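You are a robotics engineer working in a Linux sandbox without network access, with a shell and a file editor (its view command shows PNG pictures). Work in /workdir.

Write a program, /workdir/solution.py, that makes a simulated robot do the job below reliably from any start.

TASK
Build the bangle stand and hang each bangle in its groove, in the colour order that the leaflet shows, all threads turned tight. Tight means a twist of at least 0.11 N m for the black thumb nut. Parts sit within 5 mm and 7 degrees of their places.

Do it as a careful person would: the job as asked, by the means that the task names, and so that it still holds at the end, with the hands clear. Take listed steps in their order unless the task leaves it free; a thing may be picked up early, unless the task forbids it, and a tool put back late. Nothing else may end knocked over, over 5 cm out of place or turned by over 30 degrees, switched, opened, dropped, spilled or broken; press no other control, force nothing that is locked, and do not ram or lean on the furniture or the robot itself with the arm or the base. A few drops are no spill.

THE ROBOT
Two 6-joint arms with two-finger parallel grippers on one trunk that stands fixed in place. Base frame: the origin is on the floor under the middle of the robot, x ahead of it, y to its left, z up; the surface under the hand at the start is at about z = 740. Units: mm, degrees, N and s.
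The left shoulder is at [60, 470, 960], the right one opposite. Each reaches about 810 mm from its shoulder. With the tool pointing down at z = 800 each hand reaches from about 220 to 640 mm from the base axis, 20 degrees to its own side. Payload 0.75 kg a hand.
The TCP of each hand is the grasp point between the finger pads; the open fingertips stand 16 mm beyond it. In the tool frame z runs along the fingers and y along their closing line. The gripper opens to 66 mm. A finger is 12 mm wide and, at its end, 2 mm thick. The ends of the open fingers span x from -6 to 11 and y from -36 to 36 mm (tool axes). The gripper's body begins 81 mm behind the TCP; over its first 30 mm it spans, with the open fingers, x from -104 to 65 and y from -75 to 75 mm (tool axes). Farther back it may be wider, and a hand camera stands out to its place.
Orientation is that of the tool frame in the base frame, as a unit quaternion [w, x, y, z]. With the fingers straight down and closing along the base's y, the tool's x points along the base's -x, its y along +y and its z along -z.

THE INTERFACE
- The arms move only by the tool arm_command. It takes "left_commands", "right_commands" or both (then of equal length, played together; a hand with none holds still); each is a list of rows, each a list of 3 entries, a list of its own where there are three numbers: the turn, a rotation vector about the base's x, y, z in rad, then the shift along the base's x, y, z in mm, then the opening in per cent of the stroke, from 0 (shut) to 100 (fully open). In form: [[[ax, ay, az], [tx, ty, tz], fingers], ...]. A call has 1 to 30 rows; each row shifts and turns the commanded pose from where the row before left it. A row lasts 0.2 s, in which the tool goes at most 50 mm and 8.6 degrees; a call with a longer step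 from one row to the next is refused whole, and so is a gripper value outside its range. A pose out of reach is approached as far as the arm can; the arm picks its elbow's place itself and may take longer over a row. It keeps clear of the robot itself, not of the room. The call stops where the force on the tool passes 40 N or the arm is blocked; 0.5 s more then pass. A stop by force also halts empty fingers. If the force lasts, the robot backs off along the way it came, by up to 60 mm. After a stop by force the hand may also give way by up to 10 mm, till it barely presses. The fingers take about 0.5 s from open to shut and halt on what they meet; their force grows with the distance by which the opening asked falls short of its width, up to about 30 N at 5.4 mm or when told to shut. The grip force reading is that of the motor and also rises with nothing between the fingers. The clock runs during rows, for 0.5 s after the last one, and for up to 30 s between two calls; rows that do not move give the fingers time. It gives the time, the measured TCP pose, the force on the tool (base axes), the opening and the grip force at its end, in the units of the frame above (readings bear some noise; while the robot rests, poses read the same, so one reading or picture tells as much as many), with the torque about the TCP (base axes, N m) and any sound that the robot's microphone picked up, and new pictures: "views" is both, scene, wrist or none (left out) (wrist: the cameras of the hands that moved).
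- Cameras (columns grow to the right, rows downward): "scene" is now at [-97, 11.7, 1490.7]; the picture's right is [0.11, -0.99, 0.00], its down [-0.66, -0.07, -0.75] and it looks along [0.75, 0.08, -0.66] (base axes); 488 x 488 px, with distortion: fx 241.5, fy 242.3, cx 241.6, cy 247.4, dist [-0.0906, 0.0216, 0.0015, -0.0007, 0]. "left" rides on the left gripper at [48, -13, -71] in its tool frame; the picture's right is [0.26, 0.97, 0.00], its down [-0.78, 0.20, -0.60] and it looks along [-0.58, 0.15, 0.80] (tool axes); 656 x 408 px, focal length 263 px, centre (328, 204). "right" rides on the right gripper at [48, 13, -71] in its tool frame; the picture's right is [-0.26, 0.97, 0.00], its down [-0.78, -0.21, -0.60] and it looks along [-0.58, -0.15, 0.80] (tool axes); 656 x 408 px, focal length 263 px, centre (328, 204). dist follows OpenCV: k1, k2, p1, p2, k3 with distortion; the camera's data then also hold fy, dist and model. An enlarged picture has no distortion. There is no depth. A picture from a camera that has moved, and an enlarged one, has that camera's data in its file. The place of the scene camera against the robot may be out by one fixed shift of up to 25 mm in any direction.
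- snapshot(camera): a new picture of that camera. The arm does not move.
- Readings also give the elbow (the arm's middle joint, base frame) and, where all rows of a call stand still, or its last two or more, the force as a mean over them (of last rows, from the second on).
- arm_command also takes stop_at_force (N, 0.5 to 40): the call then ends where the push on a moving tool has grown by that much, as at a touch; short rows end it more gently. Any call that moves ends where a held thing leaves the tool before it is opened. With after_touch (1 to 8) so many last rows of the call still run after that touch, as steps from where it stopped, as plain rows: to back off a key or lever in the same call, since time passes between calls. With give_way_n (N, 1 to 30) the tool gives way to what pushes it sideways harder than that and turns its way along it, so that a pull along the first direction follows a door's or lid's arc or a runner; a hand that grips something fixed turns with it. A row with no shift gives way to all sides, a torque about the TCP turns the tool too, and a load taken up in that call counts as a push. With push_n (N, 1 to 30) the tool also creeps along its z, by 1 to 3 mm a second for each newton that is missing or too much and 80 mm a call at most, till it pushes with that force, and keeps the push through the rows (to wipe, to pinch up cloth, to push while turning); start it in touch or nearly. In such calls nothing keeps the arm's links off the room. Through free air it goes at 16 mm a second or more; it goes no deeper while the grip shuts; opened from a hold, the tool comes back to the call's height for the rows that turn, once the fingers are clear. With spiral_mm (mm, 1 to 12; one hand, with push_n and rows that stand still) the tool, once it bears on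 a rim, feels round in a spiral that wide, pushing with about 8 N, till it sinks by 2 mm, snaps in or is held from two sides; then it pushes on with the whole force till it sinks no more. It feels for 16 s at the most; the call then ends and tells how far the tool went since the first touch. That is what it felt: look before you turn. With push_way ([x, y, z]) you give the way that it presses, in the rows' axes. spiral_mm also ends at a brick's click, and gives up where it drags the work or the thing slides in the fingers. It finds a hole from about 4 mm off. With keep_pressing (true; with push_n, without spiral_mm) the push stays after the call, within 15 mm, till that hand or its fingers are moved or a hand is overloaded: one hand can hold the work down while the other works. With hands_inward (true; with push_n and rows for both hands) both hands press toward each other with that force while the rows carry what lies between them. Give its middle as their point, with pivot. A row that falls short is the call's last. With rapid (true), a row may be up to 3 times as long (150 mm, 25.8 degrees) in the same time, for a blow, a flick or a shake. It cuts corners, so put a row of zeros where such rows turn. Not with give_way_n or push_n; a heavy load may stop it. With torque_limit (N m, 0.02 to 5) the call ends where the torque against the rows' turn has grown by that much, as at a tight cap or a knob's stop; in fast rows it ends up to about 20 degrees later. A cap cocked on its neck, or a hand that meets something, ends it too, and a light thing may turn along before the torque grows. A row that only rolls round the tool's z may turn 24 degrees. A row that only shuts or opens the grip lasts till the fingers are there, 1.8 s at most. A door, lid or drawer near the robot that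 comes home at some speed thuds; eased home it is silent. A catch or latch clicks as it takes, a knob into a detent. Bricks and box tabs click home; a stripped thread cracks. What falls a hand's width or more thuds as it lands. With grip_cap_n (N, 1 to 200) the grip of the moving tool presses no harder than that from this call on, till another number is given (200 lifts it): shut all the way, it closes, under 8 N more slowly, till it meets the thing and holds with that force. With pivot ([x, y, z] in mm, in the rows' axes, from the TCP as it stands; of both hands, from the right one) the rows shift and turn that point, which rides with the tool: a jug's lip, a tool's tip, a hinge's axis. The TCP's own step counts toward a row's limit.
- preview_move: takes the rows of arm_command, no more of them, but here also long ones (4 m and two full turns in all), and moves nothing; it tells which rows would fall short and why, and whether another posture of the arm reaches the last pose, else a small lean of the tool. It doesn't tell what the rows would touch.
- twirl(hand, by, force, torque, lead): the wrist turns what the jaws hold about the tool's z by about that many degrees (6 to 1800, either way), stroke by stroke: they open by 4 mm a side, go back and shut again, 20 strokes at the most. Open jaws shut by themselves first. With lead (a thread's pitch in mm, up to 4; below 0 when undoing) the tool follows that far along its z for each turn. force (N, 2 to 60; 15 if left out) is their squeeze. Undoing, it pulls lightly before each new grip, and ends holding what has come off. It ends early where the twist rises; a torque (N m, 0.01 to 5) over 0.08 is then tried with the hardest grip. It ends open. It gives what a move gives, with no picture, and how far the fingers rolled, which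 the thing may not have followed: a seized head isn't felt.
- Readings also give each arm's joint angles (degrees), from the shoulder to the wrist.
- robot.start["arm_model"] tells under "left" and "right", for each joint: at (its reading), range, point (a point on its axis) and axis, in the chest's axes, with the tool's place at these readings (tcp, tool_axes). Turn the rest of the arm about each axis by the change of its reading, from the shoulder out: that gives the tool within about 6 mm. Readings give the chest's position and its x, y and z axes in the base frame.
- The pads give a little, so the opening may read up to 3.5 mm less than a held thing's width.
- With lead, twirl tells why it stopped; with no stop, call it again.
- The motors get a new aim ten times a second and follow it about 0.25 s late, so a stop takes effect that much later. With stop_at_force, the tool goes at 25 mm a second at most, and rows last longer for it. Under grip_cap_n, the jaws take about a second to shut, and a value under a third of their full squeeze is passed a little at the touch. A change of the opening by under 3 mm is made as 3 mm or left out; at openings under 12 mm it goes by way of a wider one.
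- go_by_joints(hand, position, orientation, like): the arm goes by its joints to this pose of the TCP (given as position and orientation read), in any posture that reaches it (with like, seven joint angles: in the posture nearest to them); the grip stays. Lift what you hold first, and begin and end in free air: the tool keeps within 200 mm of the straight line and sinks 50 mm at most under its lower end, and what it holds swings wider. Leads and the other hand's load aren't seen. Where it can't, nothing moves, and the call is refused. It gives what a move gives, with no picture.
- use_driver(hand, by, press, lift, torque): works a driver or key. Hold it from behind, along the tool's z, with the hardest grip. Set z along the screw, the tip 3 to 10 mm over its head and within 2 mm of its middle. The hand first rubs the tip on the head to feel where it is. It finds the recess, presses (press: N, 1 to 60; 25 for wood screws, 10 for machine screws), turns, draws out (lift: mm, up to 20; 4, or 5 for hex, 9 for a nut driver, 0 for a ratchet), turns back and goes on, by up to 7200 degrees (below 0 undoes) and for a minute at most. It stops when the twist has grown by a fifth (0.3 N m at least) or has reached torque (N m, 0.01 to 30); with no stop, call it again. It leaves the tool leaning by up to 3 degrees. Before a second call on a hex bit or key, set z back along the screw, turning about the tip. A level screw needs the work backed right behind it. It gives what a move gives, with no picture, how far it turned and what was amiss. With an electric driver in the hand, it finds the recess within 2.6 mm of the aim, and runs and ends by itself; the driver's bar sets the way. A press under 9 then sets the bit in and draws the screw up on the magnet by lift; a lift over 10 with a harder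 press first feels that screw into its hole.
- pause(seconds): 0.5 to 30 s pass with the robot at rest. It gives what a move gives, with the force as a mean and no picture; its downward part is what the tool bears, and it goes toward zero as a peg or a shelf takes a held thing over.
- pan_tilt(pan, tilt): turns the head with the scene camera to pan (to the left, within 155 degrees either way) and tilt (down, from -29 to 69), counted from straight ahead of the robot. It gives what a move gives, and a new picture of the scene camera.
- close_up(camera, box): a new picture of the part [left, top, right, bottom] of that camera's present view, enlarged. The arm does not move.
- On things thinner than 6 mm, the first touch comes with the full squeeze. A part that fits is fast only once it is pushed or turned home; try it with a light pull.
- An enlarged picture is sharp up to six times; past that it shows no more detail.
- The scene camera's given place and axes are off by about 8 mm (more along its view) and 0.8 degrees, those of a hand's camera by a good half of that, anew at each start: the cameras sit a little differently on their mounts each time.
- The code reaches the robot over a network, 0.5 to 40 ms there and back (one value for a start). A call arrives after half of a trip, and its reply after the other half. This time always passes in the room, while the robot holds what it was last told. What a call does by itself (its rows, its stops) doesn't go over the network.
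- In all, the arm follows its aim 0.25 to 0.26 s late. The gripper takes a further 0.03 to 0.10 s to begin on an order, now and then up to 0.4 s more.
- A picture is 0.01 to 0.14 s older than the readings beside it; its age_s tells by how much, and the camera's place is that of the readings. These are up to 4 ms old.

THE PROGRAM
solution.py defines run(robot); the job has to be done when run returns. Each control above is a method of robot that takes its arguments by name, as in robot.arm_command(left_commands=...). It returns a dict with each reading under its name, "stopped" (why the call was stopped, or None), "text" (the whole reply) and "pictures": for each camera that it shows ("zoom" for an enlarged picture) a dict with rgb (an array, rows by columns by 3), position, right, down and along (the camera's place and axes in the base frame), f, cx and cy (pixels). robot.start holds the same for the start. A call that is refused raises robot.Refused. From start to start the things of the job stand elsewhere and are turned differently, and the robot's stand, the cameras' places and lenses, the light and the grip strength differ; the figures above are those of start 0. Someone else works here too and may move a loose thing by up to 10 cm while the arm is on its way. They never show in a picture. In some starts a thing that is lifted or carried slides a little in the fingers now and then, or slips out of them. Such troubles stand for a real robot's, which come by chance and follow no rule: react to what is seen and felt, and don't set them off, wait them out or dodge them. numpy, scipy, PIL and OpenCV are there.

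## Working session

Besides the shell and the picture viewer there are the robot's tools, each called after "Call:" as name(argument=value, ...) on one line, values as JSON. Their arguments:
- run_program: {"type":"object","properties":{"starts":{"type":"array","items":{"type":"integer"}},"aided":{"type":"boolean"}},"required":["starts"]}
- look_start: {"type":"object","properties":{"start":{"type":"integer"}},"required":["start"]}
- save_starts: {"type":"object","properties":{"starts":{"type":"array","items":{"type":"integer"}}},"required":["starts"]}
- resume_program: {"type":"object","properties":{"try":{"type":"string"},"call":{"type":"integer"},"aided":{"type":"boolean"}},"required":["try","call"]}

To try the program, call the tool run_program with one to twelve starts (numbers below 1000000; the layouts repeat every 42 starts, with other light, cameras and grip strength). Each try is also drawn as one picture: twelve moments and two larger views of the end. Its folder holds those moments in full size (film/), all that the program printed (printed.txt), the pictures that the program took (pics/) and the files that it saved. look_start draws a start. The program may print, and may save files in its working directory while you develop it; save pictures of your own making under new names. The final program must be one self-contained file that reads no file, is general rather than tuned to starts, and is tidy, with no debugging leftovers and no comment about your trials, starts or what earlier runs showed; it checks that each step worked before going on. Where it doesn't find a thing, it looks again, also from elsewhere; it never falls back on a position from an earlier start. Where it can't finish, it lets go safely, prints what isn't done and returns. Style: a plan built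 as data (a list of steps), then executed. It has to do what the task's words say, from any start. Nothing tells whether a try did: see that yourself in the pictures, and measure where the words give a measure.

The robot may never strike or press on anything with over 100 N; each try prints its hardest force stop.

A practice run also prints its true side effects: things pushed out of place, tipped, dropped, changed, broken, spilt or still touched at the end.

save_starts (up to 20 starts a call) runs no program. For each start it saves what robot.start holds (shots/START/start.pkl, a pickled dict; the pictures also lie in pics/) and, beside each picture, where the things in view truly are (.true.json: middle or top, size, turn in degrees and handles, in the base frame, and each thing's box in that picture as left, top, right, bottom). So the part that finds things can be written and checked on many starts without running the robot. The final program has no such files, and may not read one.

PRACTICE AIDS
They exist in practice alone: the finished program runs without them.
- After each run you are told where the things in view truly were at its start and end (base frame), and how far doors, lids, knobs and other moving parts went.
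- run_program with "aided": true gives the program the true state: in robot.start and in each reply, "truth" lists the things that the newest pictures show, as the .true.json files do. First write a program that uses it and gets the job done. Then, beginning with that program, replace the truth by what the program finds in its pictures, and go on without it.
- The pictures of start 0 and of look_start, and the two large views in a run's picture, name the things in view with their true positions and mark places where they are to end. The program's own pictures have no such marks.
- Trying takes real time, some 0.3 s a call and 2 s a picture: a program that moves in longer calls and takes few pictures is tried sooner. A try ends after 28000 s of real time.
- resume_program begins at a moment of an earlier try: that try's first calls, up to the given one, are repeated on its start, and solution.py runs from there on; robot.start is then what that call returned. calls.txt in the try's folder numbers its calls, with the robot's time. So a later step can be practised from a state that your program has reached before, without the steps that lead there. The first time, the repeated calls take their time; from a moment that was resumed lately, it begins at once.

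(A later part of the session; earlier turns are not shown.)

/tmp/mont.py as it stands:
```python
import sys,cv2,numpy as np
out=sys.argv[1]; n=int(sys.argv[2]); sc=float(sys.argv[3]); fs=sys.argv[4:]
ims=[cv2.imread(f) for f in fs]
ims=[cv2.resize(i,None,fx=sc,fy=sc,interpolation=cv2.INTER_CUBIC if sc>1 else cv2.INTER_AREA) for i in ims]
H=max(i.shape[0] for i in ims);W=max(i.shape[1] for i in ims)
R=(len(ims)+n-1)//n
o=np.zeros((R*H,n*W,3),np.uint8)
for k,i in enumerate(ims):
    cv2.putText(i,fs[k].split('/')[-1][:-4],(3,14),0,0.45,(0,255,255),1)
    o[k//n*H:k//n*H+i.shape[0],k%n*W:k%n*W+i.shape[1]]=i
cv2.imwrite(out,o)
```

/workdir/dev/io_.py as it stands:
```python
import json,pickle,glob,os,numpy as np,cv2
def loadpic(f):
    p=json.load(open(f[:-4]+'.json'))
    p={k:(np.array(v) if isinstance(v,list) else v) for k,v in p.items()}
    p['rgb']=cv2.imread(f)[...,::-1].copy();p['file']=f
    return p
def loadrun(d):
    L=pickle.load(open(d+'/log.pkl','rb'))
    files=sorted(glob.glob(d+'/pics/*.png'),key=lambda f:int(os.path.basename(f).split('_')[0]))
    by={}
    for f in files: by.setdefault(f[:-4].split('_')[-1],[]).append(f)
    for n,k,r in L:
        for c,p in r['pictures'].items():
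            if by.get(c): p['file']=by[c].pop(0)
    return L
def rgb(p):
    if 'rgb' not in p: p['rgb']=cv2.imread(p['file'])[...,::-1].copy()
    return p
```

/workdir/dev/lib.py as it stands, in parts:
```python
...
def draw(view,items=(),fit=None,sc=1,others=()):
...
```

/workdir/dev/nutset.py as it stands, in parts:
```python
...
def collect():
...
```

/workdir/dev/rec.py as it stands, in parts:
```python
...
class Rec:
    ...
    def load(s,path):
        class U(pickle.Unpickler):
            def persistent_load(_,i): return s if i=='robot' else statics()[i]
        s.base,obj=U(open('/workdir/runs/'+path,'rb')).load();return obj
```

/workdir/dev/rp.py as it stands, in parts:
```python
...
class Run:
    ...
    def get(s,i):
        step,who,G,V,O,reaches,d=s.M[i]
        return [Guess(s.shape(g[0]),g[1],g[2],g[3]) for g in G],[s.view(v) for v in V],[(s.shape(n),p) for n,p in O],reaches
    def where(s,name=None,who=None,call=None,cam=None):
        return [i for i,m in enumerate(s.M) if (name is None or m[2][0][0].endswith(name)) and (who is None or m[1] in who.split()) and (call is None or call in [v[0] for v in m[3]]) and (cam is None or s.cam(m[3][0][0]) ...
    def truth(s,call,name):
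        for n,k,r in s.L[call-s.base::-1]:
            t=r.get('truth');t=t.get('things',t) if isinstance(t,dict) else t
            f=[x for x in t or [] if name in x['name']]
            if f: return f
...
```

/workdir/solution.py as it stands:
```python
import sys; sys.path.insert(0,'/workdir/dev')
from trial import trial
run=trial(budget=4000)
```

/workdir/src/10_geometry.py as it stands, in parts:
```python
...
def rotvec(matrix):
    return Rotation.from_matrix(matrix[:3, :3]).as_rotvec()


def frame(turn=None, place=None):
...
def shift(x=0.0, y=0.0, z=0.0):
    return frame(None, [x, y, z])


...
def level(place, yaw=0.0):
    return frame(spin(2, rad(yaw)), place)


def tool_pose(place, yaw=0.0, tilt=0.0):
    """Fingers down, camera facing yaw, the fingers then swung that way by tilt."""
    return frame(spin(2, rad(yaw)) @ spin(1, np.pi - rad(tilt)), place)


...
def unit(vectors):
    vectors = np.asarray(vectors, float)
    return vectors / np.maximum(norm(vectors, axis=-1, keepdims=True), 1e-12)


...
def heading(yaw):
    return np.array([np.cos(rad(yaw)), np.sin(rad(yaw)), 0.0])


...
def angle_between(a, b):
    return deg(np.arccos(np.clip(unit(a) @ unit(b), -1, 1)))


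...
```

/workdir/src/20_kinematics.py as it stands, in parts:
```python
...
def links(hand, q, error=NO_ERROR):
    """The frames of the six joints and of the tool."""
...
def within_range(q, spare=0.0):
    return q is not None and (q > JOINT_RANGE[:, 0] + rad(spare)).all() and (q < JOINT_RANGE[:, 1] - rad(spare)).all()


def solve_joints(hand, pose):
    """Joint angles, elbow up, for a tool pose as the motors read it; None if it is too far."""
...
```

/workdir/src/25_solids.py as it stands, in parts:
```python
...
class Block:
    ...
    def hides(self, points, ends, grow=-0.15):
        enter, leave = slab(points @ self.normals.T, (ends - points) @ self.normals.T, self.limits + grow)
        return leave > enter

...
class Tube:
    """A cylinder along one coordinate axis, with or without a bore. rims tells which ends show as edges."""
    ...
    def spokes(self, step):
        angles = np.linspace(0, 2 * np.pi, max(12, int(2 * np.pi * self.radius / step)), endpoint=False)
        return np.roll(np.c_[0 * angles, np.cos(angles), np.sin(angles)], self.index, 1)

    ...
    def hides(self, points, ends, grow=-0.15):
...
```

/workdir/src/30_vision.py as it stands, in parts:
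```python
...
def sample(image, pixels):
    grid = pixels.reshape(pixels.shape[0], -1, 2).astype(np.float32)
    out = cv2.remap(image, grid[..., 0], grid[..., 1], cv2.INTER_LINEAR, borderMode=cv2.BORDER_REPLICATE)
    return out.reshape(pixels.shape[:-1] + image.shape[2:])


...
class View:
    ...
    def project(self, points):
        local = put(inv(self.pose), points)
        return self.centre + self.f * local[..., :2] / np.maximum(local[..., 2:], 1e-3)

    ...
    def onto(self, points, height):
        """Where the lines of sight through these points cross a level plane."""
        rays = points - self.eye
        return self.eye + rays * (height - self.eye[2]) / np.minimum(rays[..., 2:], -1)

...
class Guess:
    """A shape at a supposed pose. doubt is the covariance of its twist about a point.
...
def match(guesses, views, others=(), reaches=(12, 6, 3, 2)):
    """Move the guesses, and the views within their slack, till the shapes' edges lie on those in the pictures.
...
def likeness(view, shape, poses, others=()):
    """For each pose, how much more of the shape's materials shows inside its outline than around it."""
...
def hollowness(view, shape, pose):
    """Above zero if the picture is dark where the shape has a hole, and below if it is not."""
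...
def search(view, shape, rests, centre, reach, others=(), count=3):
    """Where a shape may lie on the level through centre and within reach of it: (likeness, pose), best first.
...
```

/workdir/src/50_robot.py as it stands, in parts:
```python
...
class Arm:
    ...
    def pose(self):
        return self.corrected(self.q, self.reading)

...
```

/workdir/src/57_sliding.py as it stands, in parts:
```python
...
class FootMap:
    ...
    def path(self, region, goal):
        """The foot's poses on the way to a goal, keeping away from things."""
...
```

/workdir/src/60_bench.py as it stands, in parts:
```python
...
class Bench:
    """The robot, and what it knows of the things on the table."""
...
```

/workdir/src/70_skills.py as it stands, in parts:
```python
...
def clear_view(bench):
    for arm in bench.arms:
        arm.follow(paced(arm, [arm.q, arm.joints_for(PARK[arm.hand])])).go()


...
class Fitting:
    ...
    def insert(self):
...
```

View /tmp/v.jpg

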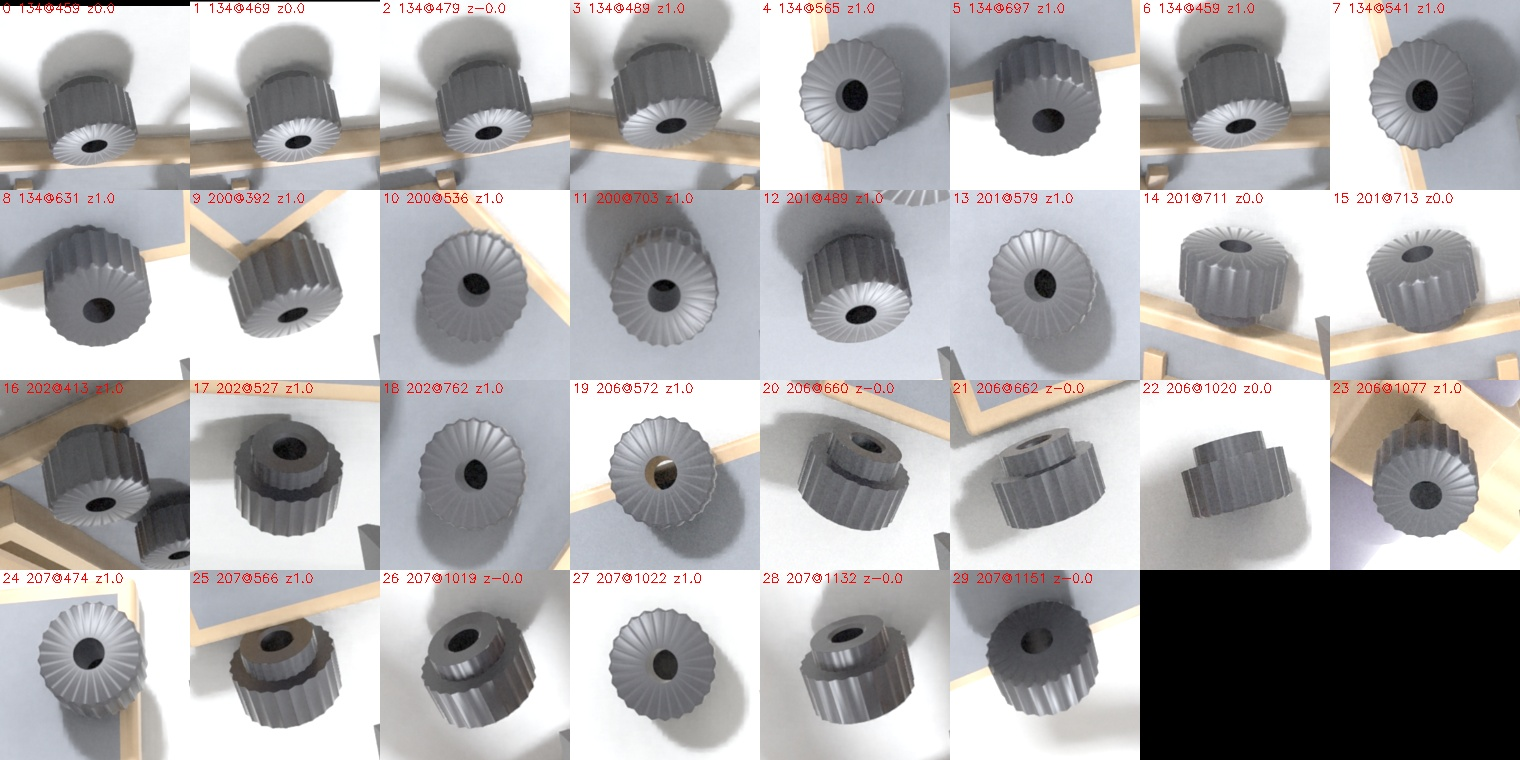

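```bash
cd /workdir; cat > dev/t_nut.py <<'EOF'
from nutset import *
import time
K=KINDS['nut'];SH=K.shape
D=collect()
lying={14,15,17,20,21,22,25,26,28,29}
out=[]
for k,(n,v,st,P,O) in enumerate(D):
    t=time.time()
    mid=put(P,SH.middle);ground=put(P,SH.corners)[:,2].min();ground=min((TABLE,TRAY_FLOOR,836.,886.,936.),key=lambda h:abs(h-ground))
    H=[]
    for rest,yaws in K.rests:
        m=put(rest,SH.middle)
        for yaw in yaws:
            c=v.onto(mid,ground+m[2]);pose=level(c,yaw)@shift(*-m)@rest
            g=Guess(SH,pose,LOOSE).fit([v],O,(8,4,2));H.append((g.pose,g.share,g.count,pose))
    lk=likeness(v,SH,[h[0] for h in H],O);ho=[hollowness(v,SH,h[0]) for h in H]
    v.cleaned={0:v.image}
    out.append((n,v,O,H,lk,ho,k in lying));print(k,round(time.time()-t,1),end='; ')
pickle.dump([(n,v,[(next((q for q,kk in KINDS.items() if kk.shape is s),None),p) for s,p in O if any(kk.shape is s for kk in KINDS.values())],H,lk,ho,l) for n,v,O,H,lk,ho,l in out],open('/tmp/nut.pkl','wb'))
EOF
/tmp/py t_nut.py
```

```text
0 0.6; 1 0.5; 2 0.6; 3 0.6; 4 0.5; 5 0.6; 6 0.6; 7 0.5; 8 0.6; 9 0.5; 10 0.5; 11 0.6; 12 0.6; 13 0.6; 14 0.6; 15 0.6; 16 0.7; 17 0.6; 18 0.6; 19 0.6; 20 0.6; 21 0.6; 22 0.5; 23 0.6; 24 0.5; 25 0.6; 26 0.6; 27 0.6; 28 0.6; 29 0.6; 
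```

```bash
cd /workdir; cat > dev/t_nut2.py <<'EOF'
from nutset import *
K=KINDS['nut'];SH=K.shape
D=pickle.load(open('/tmp/nut.pkl','rb'))
PROFILE=[((3.5,5),(9.8,5)),((10.3,4.4),(10.3,-4.4)),((9.8,-5),(8,-5)),((7.2,-5.5),(7.2,-8.6)),((6.7,-9),(3.5,-9))]
OUT=Tube(1,0,1).spokes(2*np.pi/72)
def rough(v,pose):
    eye=put(inv(pose),v.eye);tot=w=0
    for (r0,z0),(r1,z1) in PROFILE:
        s=np.linspace(0,1,10)[None,:,None]
        pts=OUT[:,None]*(r0+(r1-r0)*s)+EZ*(z0+(z1-z0)*s);nrm=OUT*(z0-z1)+EZ*(r1-r0)
        area=(nrm@unit(eye)).clip(0)*(r0+r1)*~SH.hides(pts+.8*unit(nrm)[:,None],eye).any(1)
        g=np.log(sample(v.image,v.project(put(pose,pts))).mean(-1)+8)
        tot+=(area*np.minimum(g.std(1),.3)).sum();w+=area.sum()
    return tot/w
def bore(v,pose):
    eye=put(inv(pose),v.eye);z=5 if eye[2]>0 else -9
    if abs(unit(eye)[2])<.2: return 0
    a,b=(np.log(sample(v.image,v.project(put(pose,r*OUT+z*EZ))).mean(-1)+8) for r in (2.1,4.0))
    return np.mean((b-a).clip(-.2,.6))
for k,(n,v,O,H,lk,ho,ly) in enumerate(D):
    P=[h[0] for h in H];sh=np.array([h[1] for h in H]);c=np.array([h[2] for h in H]);r=np.array([rough(v,p) for p in P]);b=np.array([bore(v,p) for p in P])
    old=lk+sh+.3*c/c.max()+np.array(ho)
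    new=lk+sh+.3*c/c.max()+b-6*r
    def top(s):
        i=s.argmax();j=max((j for j in range(len(P)) if angle_between(P[j][:3,2],P[i][:3,2])>20),key=lambda j:s[j]);return i,j
    i,j=top(new);a,a2=top(old)
    ok=lambda i:(abs(P[i][2,2])<.4) if ly else P[i][2,2]>.9
    print(k,n,'L' if ly else 'U','old',ok(a),round(old[a]-old[a2],2),'new',ok(i),round(new[i]-new[j],2),'z',round(P[i][2,2],2),'| r',r[[i,j]].round(3),'b',b[[i,j]].round(2),'sh',sh[[i,j]].round(2),c[[i,j]],'lk',lk[[i,j]].round(2))
EOF
/tmp/py t_nut2.py
```

```text
0 134@459 U old False 0.11 new False 0.03 z 0.01 | r [0.14 0.15] b [0.25 0.22] sh [0.23 0.24] [30 23] lk [0.34 0.44]
1 134@469 U old False 0.05 new False 0.03 z -0.02 | r [0.13 0.15] b [0.14 0.25] sh [0.26 0.22] [21 31] lk [0.46 0.36]
2 134@479 U old False 0.19 new False 0.06 z -0.02 | r [0.12 0.15] b [0.   0.16] sh [0.24 0.21] [25 25] lk [0.3  0.31]
3 134@489 U old True 1.19 new True 1.2 z 1.0 | r [0.09 0.13] b [0.6  0.13] sh [0.6  0.31] [64 29] lk [0.37 0.32]
4 134@565 U old True 0.22 new True 0.08 z 1.0 | r [0.1  0.07] b [0.6 0.6] sh [0.7  0.47] [43 43] lk [0.54 0.55]
5 134@697 U old True 0.46 new True 0.59 z 1.0 | r [0.13 0.1 ] b [0.6  0.14] sh [0.83 0.56] [71 53] lk [0.8  0.83]
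6 134@459 U old True 0.32 new True 0.99 z 1.0 | r [0.11 0.15] b [0.6  0.11] sh [0.54 0.32] [49 32] lk [0.13 0.18]
7 134@541 U old True 0.25 new True 0.05 z 1.0 | r [0.1  0.07] b [0.6 0.6] sh [0.72 0.47] [44 43] lk [0.54 0.55]
8 134@631 U old True 0.47 new True 0.41 z 1.0 | r [0.13 0.08] b [0.6  0.12] sh [0.83 0.62] [73 59] lk [0.81 0.82]
9 200@392 U old True 0.15 new True 0.11 z 1.0 | r [0.17 0.18] b [0.35 0.44] sh [0.53 0.34] [37 40] lk [0.69 0.71]
10 200@536 U old True 0.11 new False 0.15 z -1.0 | r [0.05 0.12] b [0.54 0.53] sh [0.45 0.68] [45 50] lk [0.61 0.63]
11 200@703 U old True 0.36 new True 0.65 z 1.0 | r [0.1  0.11] b [0.6  0.29] sh [0.62 0.36] [55 44] lk [0.29 0.27]
12 201@489 U old True 0.66 new True 0.71 z 1.0 | r [0.15 0.13] b [0.6  0.08] sh [0.7 0.4] [54 36] lk [0.42 0.48]
13 201@579 U old True 0.29 new True 0.17 z 1.0 | r [0.08 0.06] b [0.57 0.56] sh [0.73 0.47] [51 50] lk [0.41 0.41]
14 201@711 L old True 0.0 new True 0.32 z -0.0 | r [0.12 0.13] b [0.16 0.  ] sh [0.44 0.3 ] [36 42] lk [0.74 0.71]
15 201@713 L old True 0.62 new True 0.66 z -0.0 | r [0.11 0.09] b [0.6  0.12] sh [0.61 0.42] [62 40] lk [0.84 0.85]
16 202@413 U old True 0.24 new True 0.56 z 1.0 | r [0.12 0.18] b [0.6 0.6] sh [0.53 0.31] [57 40] lk [0.27 0.35]
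17 202@527 L old True 0.29 new True 0.71 z -0.02 | r [0.14 0.17] b [0.6  0.17] sh [0.74 0.77] [99 57] lk [0.8  0.78]
18 202@762 U old True 0.27 new True 0.14 z 1.0 | r [0.07 0.04] b [0.52 0.48] sh [0.61 0.36] [37 35] lk [0.52 0.52]
19 206@572 U old True 0.5 new True 0.04 z 1.0 | r [0.1  0.06] b [0.5  0.51] sh [0.82 0.51] [56 52] lk [0.54 0.55]
20 206@660 L old True 0.8 new True 1.24 z -0.01 | r [0.08 0.14] b [0.43 0.18] sh [0.74 0.43] [98 31] lk [0.82 0.69]
21 206@662 L old True 0.38 new True 1.25 z 0.0 | r [0.07 0.11] b [0.48 0.16] sh [0.79 0.38] [84 33] lk [0.78 0.69]
22 206@1020 L old True 0.64 new True 0.99 z 0.02 | r [0.07 0.11] b [0.   0.03] sh [0.8 0.3] [51 23] lk [0.62 0.52]
23 206@1077 U old True 0.81 new True 0.72 z 1.0 | r [0.16 0.12] b [0.6  0.42] sh [0.81 0.27] [72 38] lk [0.45 0.33]
24 207@474 U old True 0.28 new True 0.12 z 1.0 | r [0.16 0.1 ] b [0.6  0.42] sh [0.63 0.35] [41 37] lk [0.41 0.43]
25 207@566 L old True 0.27 new True 0.79 z -0.02 | r [0.13 0.2 ] b [0.48 0.21] sh [0.75 0.81] [85 41] lk [0.84 0.83]
26 207@1019 L old True 0.34 new True 1.18 z -0.01 | r [0.12 0.17] b [ 0.6  -0.04] sh [0.78 0.75] [103  50] lk [0.72 0.69]
27 207@1022 U old True 0.42 new True 0.29 z 1.0 | r [0.07 0.04] b [0.51 0.42] sh [1.   0.59] [55 53] lk [0.68 0.71]
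28 207@1132 L old True 0.67 new True 1.25 z -0.01 | r [0.11 0.16] b [0.52 0.04] sh [0.81 0.42] [101  53] lk [0.72 0.79]
29 207@1151 L old True 0.28 new True 0.55 z -0.01 | r [0.13 0.15] b [0.41 0.12] sh [0.92 0.84] [77 60] lk [0.65 0.65]
```

```bash
cd /workdir/runs/037_start206; awk '/^== 15/{p=1} /^== 16/{p=0} p' log.txt | cut -c1-190 | head -60; ls o06[6-9]* o07[0-2]*
```

```text
== 15 put the middle nut in its place (call 655, sim 611, real 1181, cpu 49)
   656 travel left [274.5, 242.4, 1036.3] tilt 44 q [38, -29, 133, 29, 40, -42] off [-0.5, -3.4, 1.5]
   658 sight left True 1.0 176 chg [0.1, 0.0] res [[0.3, 0.0]]
   659 travel right [610.8, -416.5, 804.1] tilt 10 q [4, 41, 78, 3, 50, -37] off [0.7, -0.9, 1.1]
   660   identify nut [617.0, -412.8, 745.5] 1.29
   660 sight_part [-6.8, -0.2, 4.9] 90.1 0.48 63
Trying to put the middle nut in its place: the nut lies otherwise than it seemed
   661 travel right [619.2, -420.3, 806.6] tilt 8 q [2, 51, 57, 4, 73, 1] off [-1.0, 0.7, 1.0]
   662   identify nut [610.2, -413.0, 750.4] 1.58
   662 sight_part [0.1, 0.0, -4.7] 3.9 0.79 85
   666 settle [-0.2, -0.2, 2.2] -> [0.9, 0.6, 2.4] 0.6 n 3 NO
   668 settle [1.0, -1.8, 0.1] -> [-0.5, 0.5, 0.8] 0.6 n 1 
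   669 grip 20.0
   672 travel right [385.0, -28.6, 932.9] tilt 85 q [33, 41, 90, 88, 78, -135] off [-0.8, -1.8, 0.4]
   676 measure [(0.83, 64), (0.69, 34), (0.9, 240)] chg [4.1, 0.7] at [-2.9, 1.2, 35.3] [0.1, -0.1, 0.0] drift [1.5, 0.3, 1.3] par [0.0, 0.7]
   678 settle [-0.4, -2.4, 1.2] -> [-0.8, -0.2, 0.8] 0.3 n 1 
   681 measure [(0.7, 59), (0.41, 9), (0.88, 224)] chg [0.5, 0.7] at [-0.9, 3.0, 14.6] [-1.2, -0.7, -0.0] drift [1.5, 0.2, 0.9] par [0.0, 0.8]
   687 settle [-2.8, -0.4, 2.2] -> [0.0, 0.5, 0.4] 1.2 n 6 NO
   691 settle [0.2, 0.5, 6.9] -> [2.2, 1.8, 4.0] 1.6 n 4 NO
   695 measure [(0.81, 72), (0.53, 10), (0.9, 215)] chg [1.1, 2.1] at [0.6, 3.3, 14.6] [-1.5, -2.0, -0.0] drift [1.8, 0.2, 1.1] par [0.1, 0.8]
   701 settle [-2.9, 1.2, 2.2] -> [0.1, -0.1, -0.0] 1.2 n 6 NO
   705 settle [0.3, -0.0, 6.5] -> [0.7, 0.1, 4.6] 1.6 n 4 NO
   709 measure [(0.78, 74), (0.55, 12), (0.9, 224)] chg [0.5, 0.8] at [0.2, -0.1, 14.0] [0.4, -0.3, 0.0] drift [1.2, 0.2, 1.0] par [0.0, 0.2]
   713 settle [-0.0, -0.7, 1.5] -> [-0.1, -0.4, -0.5] 0.9 n 4 
   717 settle [0.2, -0.4, 6.0] -> [1.0, 0.4, 4.2] 1.6 n 4 NO
   721 measure [(0.76, 74), (0.46, 11), (0.86, 215)] chg [0.3, 0.4] at [-0.2, 0.1, 15.0] [0.2, 0.2, -0.0] drift [1.3, 0.2, 1.1] par [0.0, 0.0]
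   722 settle [0.0, 0.7, 2.5] -> [0.4, 0.2, 0.6] 0.8 n 1 
   726 settle [0.6, 0.2, 7.1] -> [-0.5, 0.3, 4.2] 0.3 n 4 NO
   730 measure [(0.78, 77), (0.57, 12), (0.89, 220)] chg [0.2, 1.0] at [-0.5, 0.6, 13.6] [0.4, -0.7, 0.0] drift [1.0, 0.2, 0.8] par [0.0, 0.0]
   736 settle [0.2, -0.4, 1.1] -> [-0.4, -1.0, -1.1] 0.8 n 6 NO
   740 settle [-0.2, -1.0, 5.4] -> [0.9, 0.4, 3.8] 1.9 n 4 NO
   744 measure [(0.75, 69), (0.67, 16), (0.89, 219)] chg [0.4, 0.2] at [0.1, -0.7, 12.9] [0.0, -0.3, 0.0] drift [1.4, 0.1, 1.0] par [0.0, 0.0]
   748 settle [0.1, 0.2, 6.9] -> [0.9, 0.6, 4.3] 0.7 n 4 NO
Trying to put the middle nut in its place: the nut does not go in
   751 measure [(0.79, 68), (0.48, 10), (0.91, 222)] chg [0.3, 1.5] at [0.1, -0.9, 10.1] [-0.6, 0.7, -0.0] drift [1.6, 0.3, 0.8] par [0.0, 0.3]
   755 measure [(0.82, 77), (0.65, 17), (0.86, 216)] chg [0.4, 1.5] at [0.3, -0.7, 15.3] [0.3, -1.1, 0.0] drift [1.3, 0.2, 0.9] par [0.0, 0.3]
   761 settle [0.8, 0.4, 2.8] -> [0.3, 0.2, -0.1] 1.2 n 6 NO
   765 settle [0.6, 0.2, 6.4] -> [1.6, 1.0, 3.9] 1.7 n 4 NO
   767 settle [1.0, -0.1, -1.9] -> [-0.5, -0.8, -1.1] 0.5 n 1 
   770 measure [(0.67, 69), (0.46, 11), (0.89, 219)] chg [0.2, 1.8] at [-0.6, 0.4, 12.8] [-0.2, 1.5, -0.0] drift [1.5, 0.3, 0.8] par [0.0, 0.2]
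   774 settle [-0.5, -0.8, 0.3] -> [0.4, -0.1, -0.1] 0.7 n 4 
   778 settle [0.7, -0.0, 6.4] -> [0.0, 0.3, 3.9] 0.3 n 4 NO
   782 measure [(0.75, 67), (0.5, 10), (0.9, 218)] chg [0.3, 0.2] at [0.2, 0.4, 12.6] [0.4, -0.1, -0.0] drift [1.4, 0.2, 1.0] par [0.0, 0.1]
   788 settle [-0.5, -0.6, 0.1] -> [-0.3, -0.4, -1.2] 1.0 n 6 NO
   792 settle [-0.1, -0.3, 5.3] -> [1.2, 0.6, 4.3] 2.0 n 4 NO
   796 measure [(0.77, 69), (0.52, 12), (0.88, 215)] chg [0.4, 0.1] at [0.3, -1.3, 12.4] [1.0, 0.4, -0.0] drift [1.6, 0.1, 1.0] par [0.0, 0.5]
   800 settle [1.3, 1.0, -0.1] -> [0.1, -0.1, 0.7] 0.6 n 4 
   804 settle [0.3, -0.1, 7.2] -> [0.4, 0.3, 4.3] 0.6 n 4 NO
   808 measure [(0.7, 67), (0.43, 10), (0.89, 219)] chg [0.4, 0.6] at [-0.5, 1.6, 15.3] [0.2, -0.5, -0.0] drift [1.2, 0.2, 0.9] par [0.0, 0.5]
   811 settle [-0.7, -0.3, 2.9] -> [-0.2, -0.3, 0.2] 0.4 n 3 
   815 settle [0.1, -0.2, 6.7] -> [0.7, 0.7, 4.1] 1.0 n 4 NO
   817 settle [-2.1, -0.6, -3.6] -> [-0.2, 0.3, -0.3] 0.4 n 1 
   820 measure [(0.75, 75), (0.57, 13), (0.91, 220)] chg [0.3, 1.1] at [0.3, 0.5, 13.5] [0.2, 1.0, -0.0] drift [1.2, 0.1, 0.8] par [0.0, 0.2]
   826 settle [-1.4, 0.3, 1.1] -> [0.0, 0.3, -0.3] 1.6 n 6 NO
   830 settle [0.3, 0.3, 6.2] -> [0.3, 0.5, 4.2] 1.7 n 4 NO
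Trying to put the middle nut in its place: the nut does not go in
   833 measure [(0.77, 73), (0.62, 13), (0.88, 221)] chg [0.3, 0.8] at [0.8, -0.7, 10.2] [-2.3, 1.3, -0.0] drift [1.7, 0.3, 0.8] par [0.0, 0.1]
   836 settle [0.2, 0.7, 4.3] -> [0.2, 0.2, 1.3] 0.4 n 2 
   839 measure [(0.71, 77), (0.52, 14), (0.92, 227)] chg [0.2, 1.3] at [0.4, 0.1, 15.3] [-0.9, 1.2, -0.0] drift [1.7, 0.3, 0.9] par [0.0, 0.0]
   845 settle [0.1, 0.2, 2.8] -> [-0.0, 0.0, 0.3] 1.6 n 6 NO
o0660_take.jpg
o0662_take.jpg
o0676_middle_nut.jpg
o0681_middle_nut.jpg
o0695_middle_nut.jpg
o0709_middle_nut.jpg
o0721_middle_nut.jpg
```

```bash
cd /workdir/runs/037_start206; python /tmp/mont.py /tmp/v.jpg 1 0.9 o0709_middle_nut.jpg o0751_middle_nut.jpg; ls o10[3-7]*
```

```text
o1032_middle_nut.jpg
o1038_middle_nut.jpg
o1053_middle_nut.jpg
o1068_middle_nut.jpg
o1073_middle_nut.jpg
o1077_take.jpg
```

View /tmp/v.jpg

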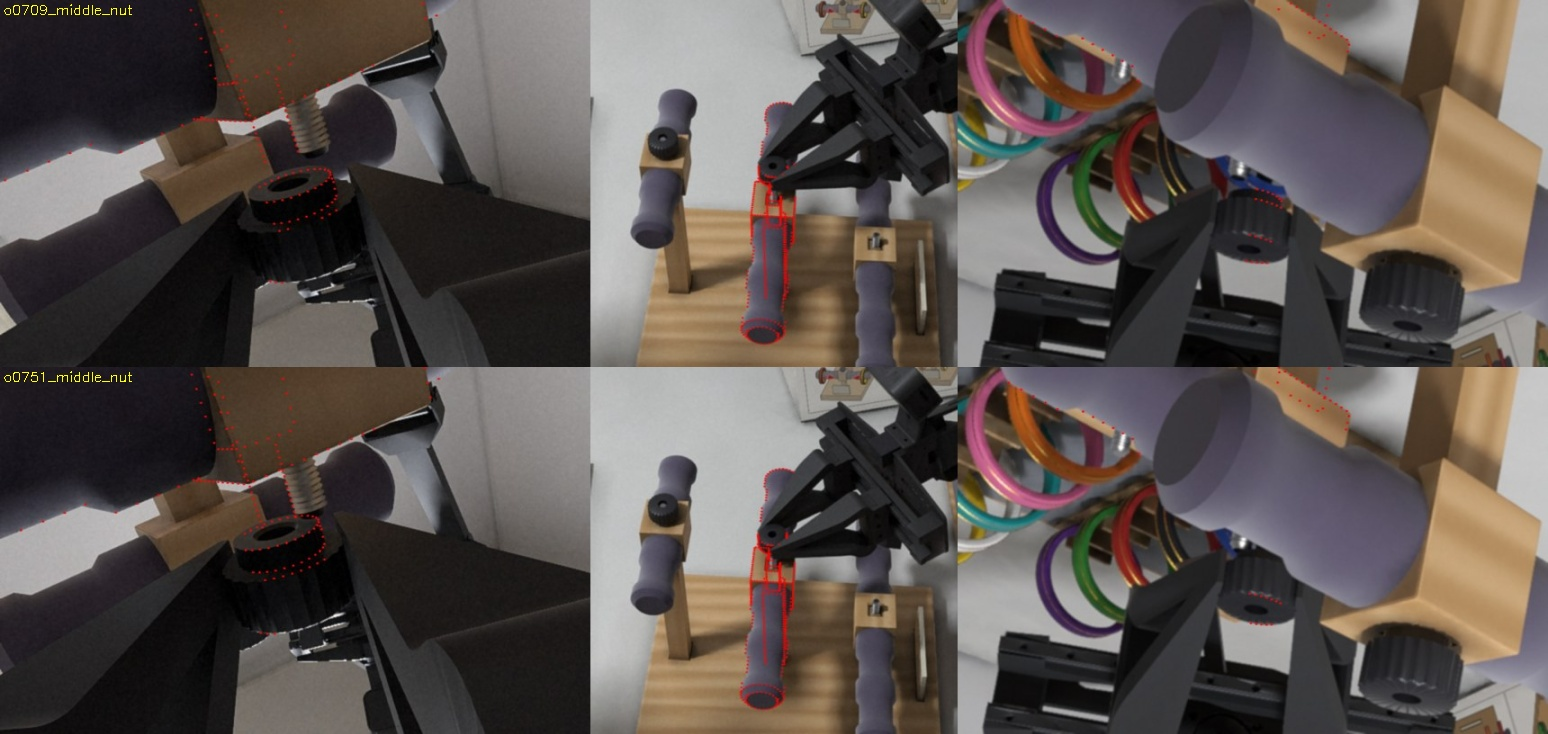

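```bash
cd /workdir; cat > dev/t_a.py <<'EOF'
from rp import *
R=Run('037_start206')
i=R.where(call=707)or R.where(call=708);i=i[-1]
G,V,O,re=R.get(i);print([(g[0],round(g[5],2),g[6]) for g in R.M[i][2]],[v.cam for v in V])
D=match(G,V,O,re)
for g in G: print(g.pose[:3,3].round(1),deg(rotvec(g.pose)).round(1))
for n in('middling post','long roll','base'): print(n,R.truth(707,n))
def gam(im): return (255*(im/255.)**.6).astype(np.uint8)
a=draw(V[0],[(g.shape,D[0]@g.pose) for g in G],others=[(s,D[0]@p) for s,p in O],sc=1.5)
b=draw(V[1],[(g.shape,D[1]@g.pose) for g in G],others=[(s,D[1]@p) for s,p in O],sc=2.5)
print(a.shape,b.shape)
cv2.imwrite('/tmp/v.jpg',gam(np.hstack([a[:612],b[250:862,300:900]])))
EOF
/tmp/py t_a.py | cut -c1-400
```

```text
[('nut', np.float64(0.78), np.int64(74)), ('middling post', np.float64(0.55), np.int64(12)), ('long roll', np.float64(0.9), np.int64(224))] ['right', 'scene', 'left']
[387.1 -17.3 912.1] [  2.7   1.5 116. ]
[380.5 -18.2 747.1] [ 1.4  2.  83.7]
[380.  -17.4 871.4] [ 0.1 -0.2 83.3]
middling post [{'name': 'middling post', 'centre': [375.0, -31.0, 822.0], 'size': [16.0, 16.0, 152.0], 'yaw': -7.0, 'tilt': 0, 'foot_top_z': [746.0, 898.0]}]
long roll None
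base None
(612, 984, 3) (1220, 1220, 3)
```

View /tmp/v.jpg

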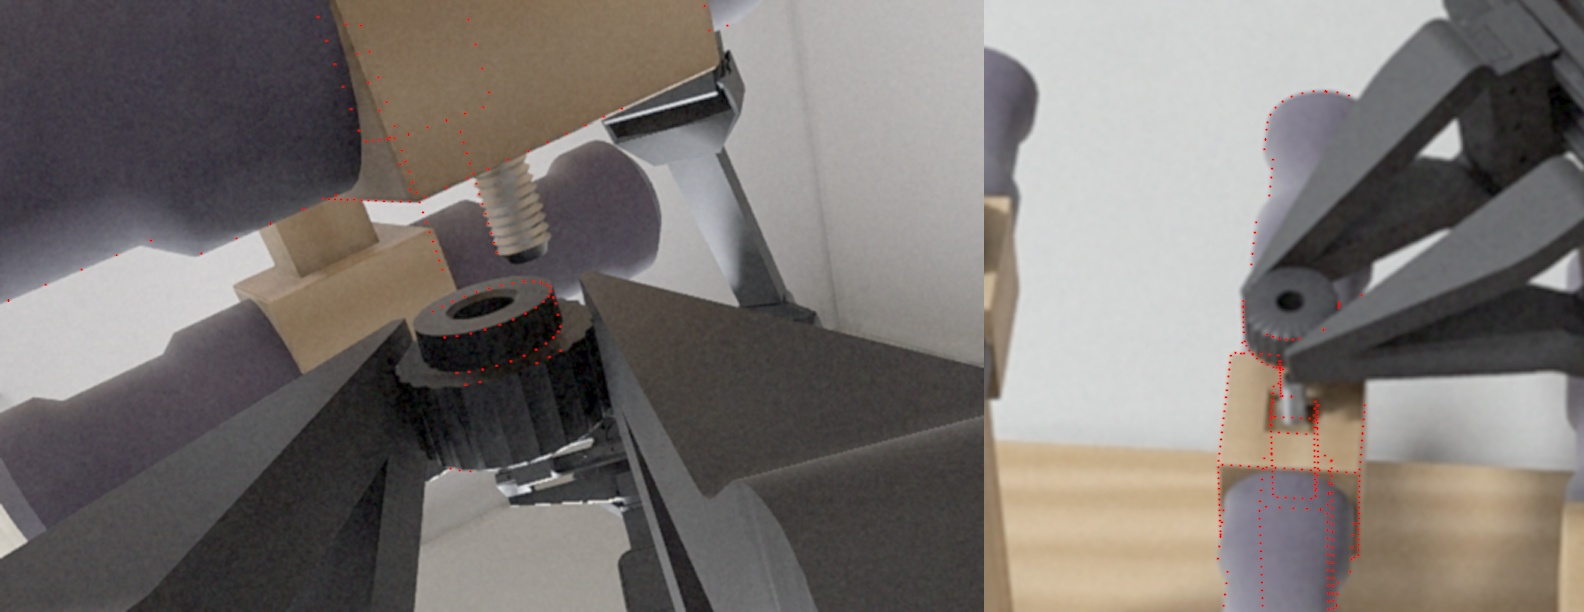

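```bash
cd /workdir; cat > dev/t_a.py <<'EOF'
from rp import *
import glob,re
for d in sorted(glob.glob('/workdir/runs/03[4-7]*')):
    try: L=loadrun(d)
    except Exception as e: continue
    for i,(n,k,r) in enumerate(L):
        t=r.get('text','') if isinstance(r,dict) else ''
        m=re.search(r'(left|right) hand out of reach.*',t)
        if m:
            h=m.group(1);q=rad(np.delete(r[h+'_joint angles'],2));f=links(h,q)
            print(d[-12:],i,'tcp',f[-1][:3,3].round(),'wrist',f[4][:3,3].round(),deg(q).round(),m.group(0)[52:260])
EOF
/tmp/py t_a.py | cut -c1-330 | head -40
```

```text
037_start207 1166 tcp [312. -24. 867.] wrist [144. -27. 974.] [ 79.  36.  95. -70.  62. -61.] m can: row 3 (row 3: the arm would meet the robot's body; short by 5.0 mm and 0.0 degrees)
037_start207 1167 tcp [312. -24. 867.] wrist [144. -27. 974.] [ 79.  36.  95. -70.  62. -61.] m can: row 1 (row 1: the arm would meet the robot's body; short by 10.0 mm and 0.0 degrees)
037_start207 1168 tcp [312. -25. 866.] wrist [144. -27. 974.] [ 79.  36.  95. -70.  62. -61.] m can: row 1 (row 1: the arm would meet the robot's body; short by 9.0 mm and 0.0 degrees)
037_start207 1169 tcp [312. -25. 866.] wrist [144. -27. 974.] [ 79.  36.  95. -70.  62. -61.] m can: row 1 (row 1: the arm would meet the robot's body; short by 7.0 mm and 1.0 degrees)
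037_start207 1173 tcp [312. -24. 866.] wrist [144. -26. 974.] [ 79.  36.  95. -70.  62. -61.] m can: row 1 (row 1: the arm would meet the robot's body; short by 9.0 mm and 1.0 degrees)
037_start207 1174 tcp [312. -24. 866.] wrist [144. -26. 974.] [ 79.  36.  95. -70.  62. -61.] m can: row 1 (row 1: the arm would meet the robot's body; short by 8.0 mm and 1.0 degrees)
037_start207 1175 tcp [312. -24. 866.] wrist [144. -26. 974.] [ 79.  36.  95. -70.  62. -61.] m can: row 1 (row 1: the arm would meet the robot's body; short by 10.0 mm and 1.0 degrees)
037_start207 1176 tcp [311. -24. 866.] wrist [143. -26. 974.] [ 79.  36.  95. -70.  62. -61.] m can: row 1 (row 1: the arm would meet the robot's body; short by 10.0 mm and 1.0 degrees)
037_start207 1177 tcp [311. -24. 866.] wrist [143. -26. 974.] [ 79.  36.  95. -70.  62. -61.] m can: row 1 (row 1: the arm would meet the robot's body; short by 10.0 mm and 1.0 degrees)
037_start207 1178 tcp [311. -24. 866.] wrist [143. -26. 974.] [ 79.  36.  95. -70.  62. -61.] m can: row 1 (row 1: the arm would meet the robot's body; short by 10.0 mm and 1.0 degrees)
037_start207 1179 tcp [311. -24. 866.] wrist [143. -26. 974.] [ 79.  36.  95. -70.  62. -61.] m can: row 1 (row 1: the arm would meet the robot's body; short by 13.0 mm and 2.0 degrees)
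037_start207 1184 tcp [310. -23. 876.] wrist [136. -25. 974.] [ 80.  36.  95. -72.  64. -60.] m can: row 1 (row 1: the arm would meet the robot's body; short by 12.0 mm and 1.0 degrees)
037_start207 1185 tcp [310. -22. 876.] wrist [136. -24. 974.] [ 80.  36.  95. -72.  64. -60.] m can: row 1 (row 1: the arm would meet the robot's body; short by 14.0 mm and 1.0 degrees)
037_start207 1186 tcp [310. -22. 876.] wrist [136. -24. 974.] [ 80.  36.  95. -72.  64. -60.] m can: row 1 (row 1: the arm would meet the robot's body; short by 16.0 mm and 1.0 degrees)
037_start207 1190 tcp [310. -22. 876.] wrist [136. -24. 974.] [ 80.  36.  95. -72.  64. -60.] m can: row 1 (row 1: the arm would meet the robot's body; short by 14.0 mm and 1.0 degrees)
037_start207 1191 tcp [310. -22. 876.] wrist [136. -24. 974.] [ 80.  36.  95. -72.  64. -60.] m can: row 1 (row 1: the arm would meet the robot's body; short by 15.0 mm and 1.0 degrees)
037_start207 1192 tcp [310. -22. 876.] wrist [136. -24. 973.] [ 80.  36.  95. -72.  64. -60.] m can: row 1 (row 1: the arm would meet the robot's body; short by 16.0 mm and 1.0 degrees)
037_start207 1193 tcp [310. -22. 876.] wrist [136. -24. 973.] [ 80.  36.  95. -72.  64. -60.] m can: row 1 (row 1: the arm would meet the robot's body; short by 14.0 mm and 1.0 degrees)
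037_start207 1194 tcp [310. -22. 876.] wrist [136. -24. 973.] [ 80.  36.  95. -72.  64. -60.] m can: row 1 (row 1: the arm would meet the robot's body; short by 15.0 mm and 1.0 degrees)
037_start207 1195 tcp [310. -22. 876.] wrist [136. -24. 973.] [ 80.  36.  95. -72.  64. -60.] m can: row 1 (row 1: the arm would meet the robot's body; short by 16.0 mm and 1.0 degrees)
037_start207 1196 tcp [310. -22. 876.] wrist [136. -24. 973.] [ 80.  36.  95. -72.  64. -60.] m can: row 1 (row 1: the arm would meet the robot's body; short by 20.0 mm and 1.0 degrees)
037_start207 1201 tcp [308. -22. 873.] wrist [136. -26. 974.] [ 80.  36.  95. -72.  63. -58.] m can: row 1 (row 1: the arm would meet the robot's body; short by 3.0 mm and 0.0 degrees)
037_start207 1202 tcp [308. -22. 872.] wrist [136. -26. 974.] [ 80.  36.  95. -72.  63. -58.] m can: row 1 (row 1: the arm would meet the robot's body; short by 12.0 mm and 0.0 degrees)
037_start207 1203 tcp [308. -22. 872.] wrist [136. -26. 974.] [ 80.  36.  95. -72.  63. -58.] m can: row 1 (row 1: the arm would meet the robot's body; short by 14.0 mm and 1.0 degrees)
037_start207 1207 tcp [308. -22. 872.] wrist [136. -26. 974.] [ 80.  36.  95. -72.  63. -58.] m can: row 1 (row 1: the arm would meet the robot's body; short by 13.0 mm and 2.0 degrees)
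037_start207 1208 tcp [308. -22. 872.] wrist [136. -26. 974.] [ 80.  36.  95. -72.  63. -58.] m can: row 1 (row 1: the arm would meet the robot's body; short by 13.0 mm and 1.0 degrees)
037_start207 1209 tcp [308. -22. 872.] wrist [136. -26. 973.] [ 80.  36.  95. -72.  63. -58.] m can: row 1 (row 1: the arm would meet the robot's body; short by 13.0 mm and 1.0 degrees)
037_start207 1210 tcp [308. -22. 872.] wrist [136. -26. 973.] [ 80.  36.  95. -72.  63. -58.] m can: row 1 (row 1: the arm would meet the robot's body; short by 11.0 mm and 1.0 degrees)
037_start207 1211 tcp [308. -22. 872.] wrist [136. -26. 973.] [ 80.  36.  95. -72.  63. -58.] m can: row 1 (row 1: the arm would meet the robot's body; short by 12.0 mm and 1.0 degrees)
037_start207 1212 tcp [308. -22. 872.] wrist [136. -26. 973.] [ 80.  36.  95. -72.  63. -58.] m can: row 1 (row 1: the arm would meet the robot's body; short by 13.0 mm and 1.0 degrees)
037_start207 1213 tcp [308. -22. 872.] wrist [136. -26. 973.] [ 80.  36.  95. -72.  63. -58.] m can: row 1 (row 1: the arm would meet the robot's body; short by 20.0 mm and 1.0 degrees)
037_start207 1218 tcp [309. -22. 869.] wrist [138. -25. 974.] [ 80.  36.  95. -71.  63. -59.] m can: row 1 (row 1: the arm would meet the robot's body; short by 5.0 mm and 0.0 degrees)
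037_start207 1219 tcp [309. -22. 869.] wrist [138. -25. 974.] [ 80.  36.  95. -71.  63. -59.] m can: row 1 (row 1: the arm would meet the robot's body; short by 9.0 mm and 0.0 degrees)
037_start207 1220 tcp [309. -22. 869.] wrist [138. -25. 974.] [ 80.  36.  95. -71.  63. -59.] m can: row 1 (row 1: the arm would meet the robot's body; short by 11.0 mm and 1.0 degrees)
037_start207 1224 tcp [309. -22. 869.] wrist [138. -25. 974.] [ 80.  36.  95. -71.  63. -59.] m can: row 1 (row 1: the arm would meet the robot's body; short by 11.0 mm and 1.0 degrees)
037_start207 1225 tcp [309. -22. 869.] wrist [138. -25. 974.] [ 80.  36.  95. -71.  63. -59.] m can: row 1 (row 1: the arm would meet the robot's body; short by 11.0 mm and 1.0 degrees)
037_start207 1226 tcp [309. -22. 869.] wrist [138. -25. 974.] [ 80.  36.  95. -71.  63. -59.] m can: row 1 (row 1: the arm would meet the robot's body; short by 11.0 mm and 1.0 degrees)
037_start207 1227 tcp [309. -22. 869.] wrist [138. -25. 974.] [ 80.  36.  95. -71.  63. -59.] m can: row 1 (row 1: the arm would meet the robot's body; short by 12.0 mm and 1.0 degrees)
037_start207 1228 tcp [309. -22. 869.] wrist [138. -25. 974.] [ 80.  36.  95. -71.  63. -59.] m can: row 1 (row 1: the arm would meet the robot's body; short by 13.0 mm and 1.0 degrees)
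037_start207 1229 tcp [309. -22. 870.] wrist [138. -25. 974.] [ 80.  36.  95. -71.  63. -59.] m can: row 1 (row 1: the arm would meet the robot's body; short by 13.0 mm and 1.0 degrees)Traceback (most recent call last):
  File "/workdir/dev/t_a.py", line 11, in <module>
    print(d[-12:],i,'tcp',f[-1][:3,3].round(),'wrist',f[4][:3,3].round(),deg(q).round(),m.group(0)[52:260])
    ~~~~~^^^^^^^^^^^^^^^^^^^^^^^^^^^^^^^^^^^^^^^^^^^^^^^^^^^^^^^^^^^^^^^^^^^^^^^^^^^^^^^^^^^^^^^^^^^^^^^^^^
BrokenPipeError: [Errno 32] Broken pipe
```

```bash
cd /workdir; cat > dev/probe_body.py <<'EOF'
import sys;sys.path.insert(0,'/workdir/dev')
from lib import *
def run(robot):
    b=Bench(robot);clear_view(b)
    a=b.arms[1]
    for p in ([150,-20,800],[100,0,900],[200,-50,1100]):
        T=tool_pose(p,60,0)
        rows=[[rotvec(T@inv(a.reading)).tolist(),(T-a.reading)[:3,3].tolist(),100]]
        r=robot.preview_move(right_commands=rows);print({k:v for k,v in r.items() if k!='pictures'})
    print({k:v for k,v in robot.start['arm_model'].items() if k not in('left','right')},robot.start['arm_model']['right'].keys())
EOF
cp solution.py /tmp/solution_wrapper.py; cp dev/probe_body.py solution.py
```

```text
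(no output)
```

Call:
run_program(starts=[0])

```text
start 0: the program ran to its end; ended at 5 s after 5 calls; force stops 0; side effects: none; picture: runs/038_start0/film.png
truly, at the start (base frame, mm): bangle stand foot middle [459.0, 92.0, 752.0], turned -87.0 degrees; price sign middle [526.0, -270.0, 772.0], turned -80.0 degrees; short post middle [528.0, 290.0, 801.0], turned -102.0 degrees; long velvet roll middle [320.0, 355.0, 764.0], turned 91.0 degrees; red bangle middle [426.0, -224.0, 777.0], turned -80.0 degrees; orange bangle middle [321.0, -156.0, 777.0], turned -80.0 degrees; yellow bangle middle [349.0, -322.0, 777.0], turned -80.0 degrees; green bangle middle [433.0, -265.0, 777.0], turned -80.0 degrees; middling post middle [557.0, 423.0, 826.0], turned -102.0 degrees; long velvet roll middle [410.0, 384.0, 764.0], turned -102.0 degrees; teal bangle middle [335.0, -239.0, 777.0], turned -80.0 degrees; blue bangle middle [412.0, -141.0, 777.0], turned -80.0 degrees; purple bangle middle [440.0, -307.0, 777.0], turned -80.0 degrees; pink bangle middle [328.0, -198.0, 777.0], turned -80.0 degrees; tall post middle [543.0, 356.0, 851.0], turned -102.0 degrees; short velvet roll middle [482.0, 319.0, 764.0], turned -108.0 degrees
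truly, at the end (base frame, mm): bangle stand foot middle [459.0, 92.0, 752.0], turned -87.0 degrees; price sign middle [526.0, -270.0, 772.0], turned -80.0 degrees; short post middle [528.0, 290.0, 801.0], turned -102.0 degrees; long velvet roll middle [320.0, 355.0, 764.0], turned 91.0 degrees; red bangle middle [426.0, -224.0, 777.0], turned -80.0 degrees; orange bangle middle [321.0, -156.0, 777.0], turned -80.0 degrees; yellow bangle middle [349.0, -322.0, 777.0], turned -80.0 degrees; green bangle middle [433.0, -265.0, 777.0], turned -80.0 degrees; middling post middle [557.0, 423.0, 826.0], turned -102.0 degrees; long velvet roll middle [410.0, 384.0, 764.0], turned -102.0 degrees; teal bangle middle [335.0, -239.0, 777.0], turned -80.0 degrees; blue bangle middle [412.0, -141.0, 777.0], turned -80.0 degrees; purple bangle middle [440.0, -307.0, 777.0], turned -80.0 degrees; pink bangle middle [328.0, -198.0, 777.0], turned -80.0 degrees; tall post middle [543.0, 356.0, 851.0], turned -102.0 degrees; short velvet roll middle [482.0, 319.0, 764.0], turned -108.0 degrees
{'stopped': None, 'text': "right hand would fall short: row 1 (row 1: the arm would meet the robot's body; short by 99.0 mm and 12.0 degrees; no clear posture reaches the last pose from here)", 'right hand would fall short': "row 1 (row 1: the arm would meet the robot's body; short by 99.0 mm and 12.0 degrees; no clear posture reaches the last pose from here)"}
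{'stopped': None, 'text': 'every row is in reach', 'every row is in reach': ''}
{'stopped': None, 'text': 'every row is in reach', 'every row is in reach': ''}
{} dict_keys(['at', 'range', 'point', 'axis', 'slides', 'tcp', 'tool_axes'])
```

```bash
cd /workdir; cat > dev/probe_body.py <<'EOF'
import sys;sys.path.insert(0,'/workdir/dev')
from lib import *
import pickle
def run(robot):
    b=Bench(robot);clear_view(b);rng=np.random.default_rng(0);out=[]
    for n in range(500):
        a=b.arms[n%2]
        while True:
            w=np.array([rng.uniform(-60,200),rng.uniform(-120,120),rng.uniform(850,1330)])
            T=tool_pose([0,0,0],rng.uniform(-180,180),0);d=heading(rng.uniform(-110,110));s=rad(rng.uniform(0,85))
            z=np.sin(s)*d-np.cos(s)*EZ;R=rot(np.cross(-EZ,z)/max(norm(np.cross(-EZ,z)),1e-9)*s)@T[:3,:3];T=frame(R,w+HAND*z)
            q=solve_joints(a.hand,T)
            if within_range(q,4) and T[2,3]>750: break
        Q=np.vstack([np.linspace(a.q,a.q+.6*(q-a.q),7)[1:],np.linspace(a.q+.6*(q-a.q),q,25)[1:]]);P=[a.reading]+[links(a.hand,x)[-1] for x in Q]
        rows=[[rotvec(y@inv(x)).tolist(),(y-x)[:3,3].tolist(),100] for x,y in zip(P,P[1:])]
        try: out.append((a.hand,Q,robot.preview_move(**{a.hand+'_commands':rows})['text']))
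        except robot.Refused as e: print(e)
    pickle.dump(out,open('body.pkl','wb'));print(len(out))
EOF
cp dev/probe_body.py solution.py
```

```text
(no output)
```

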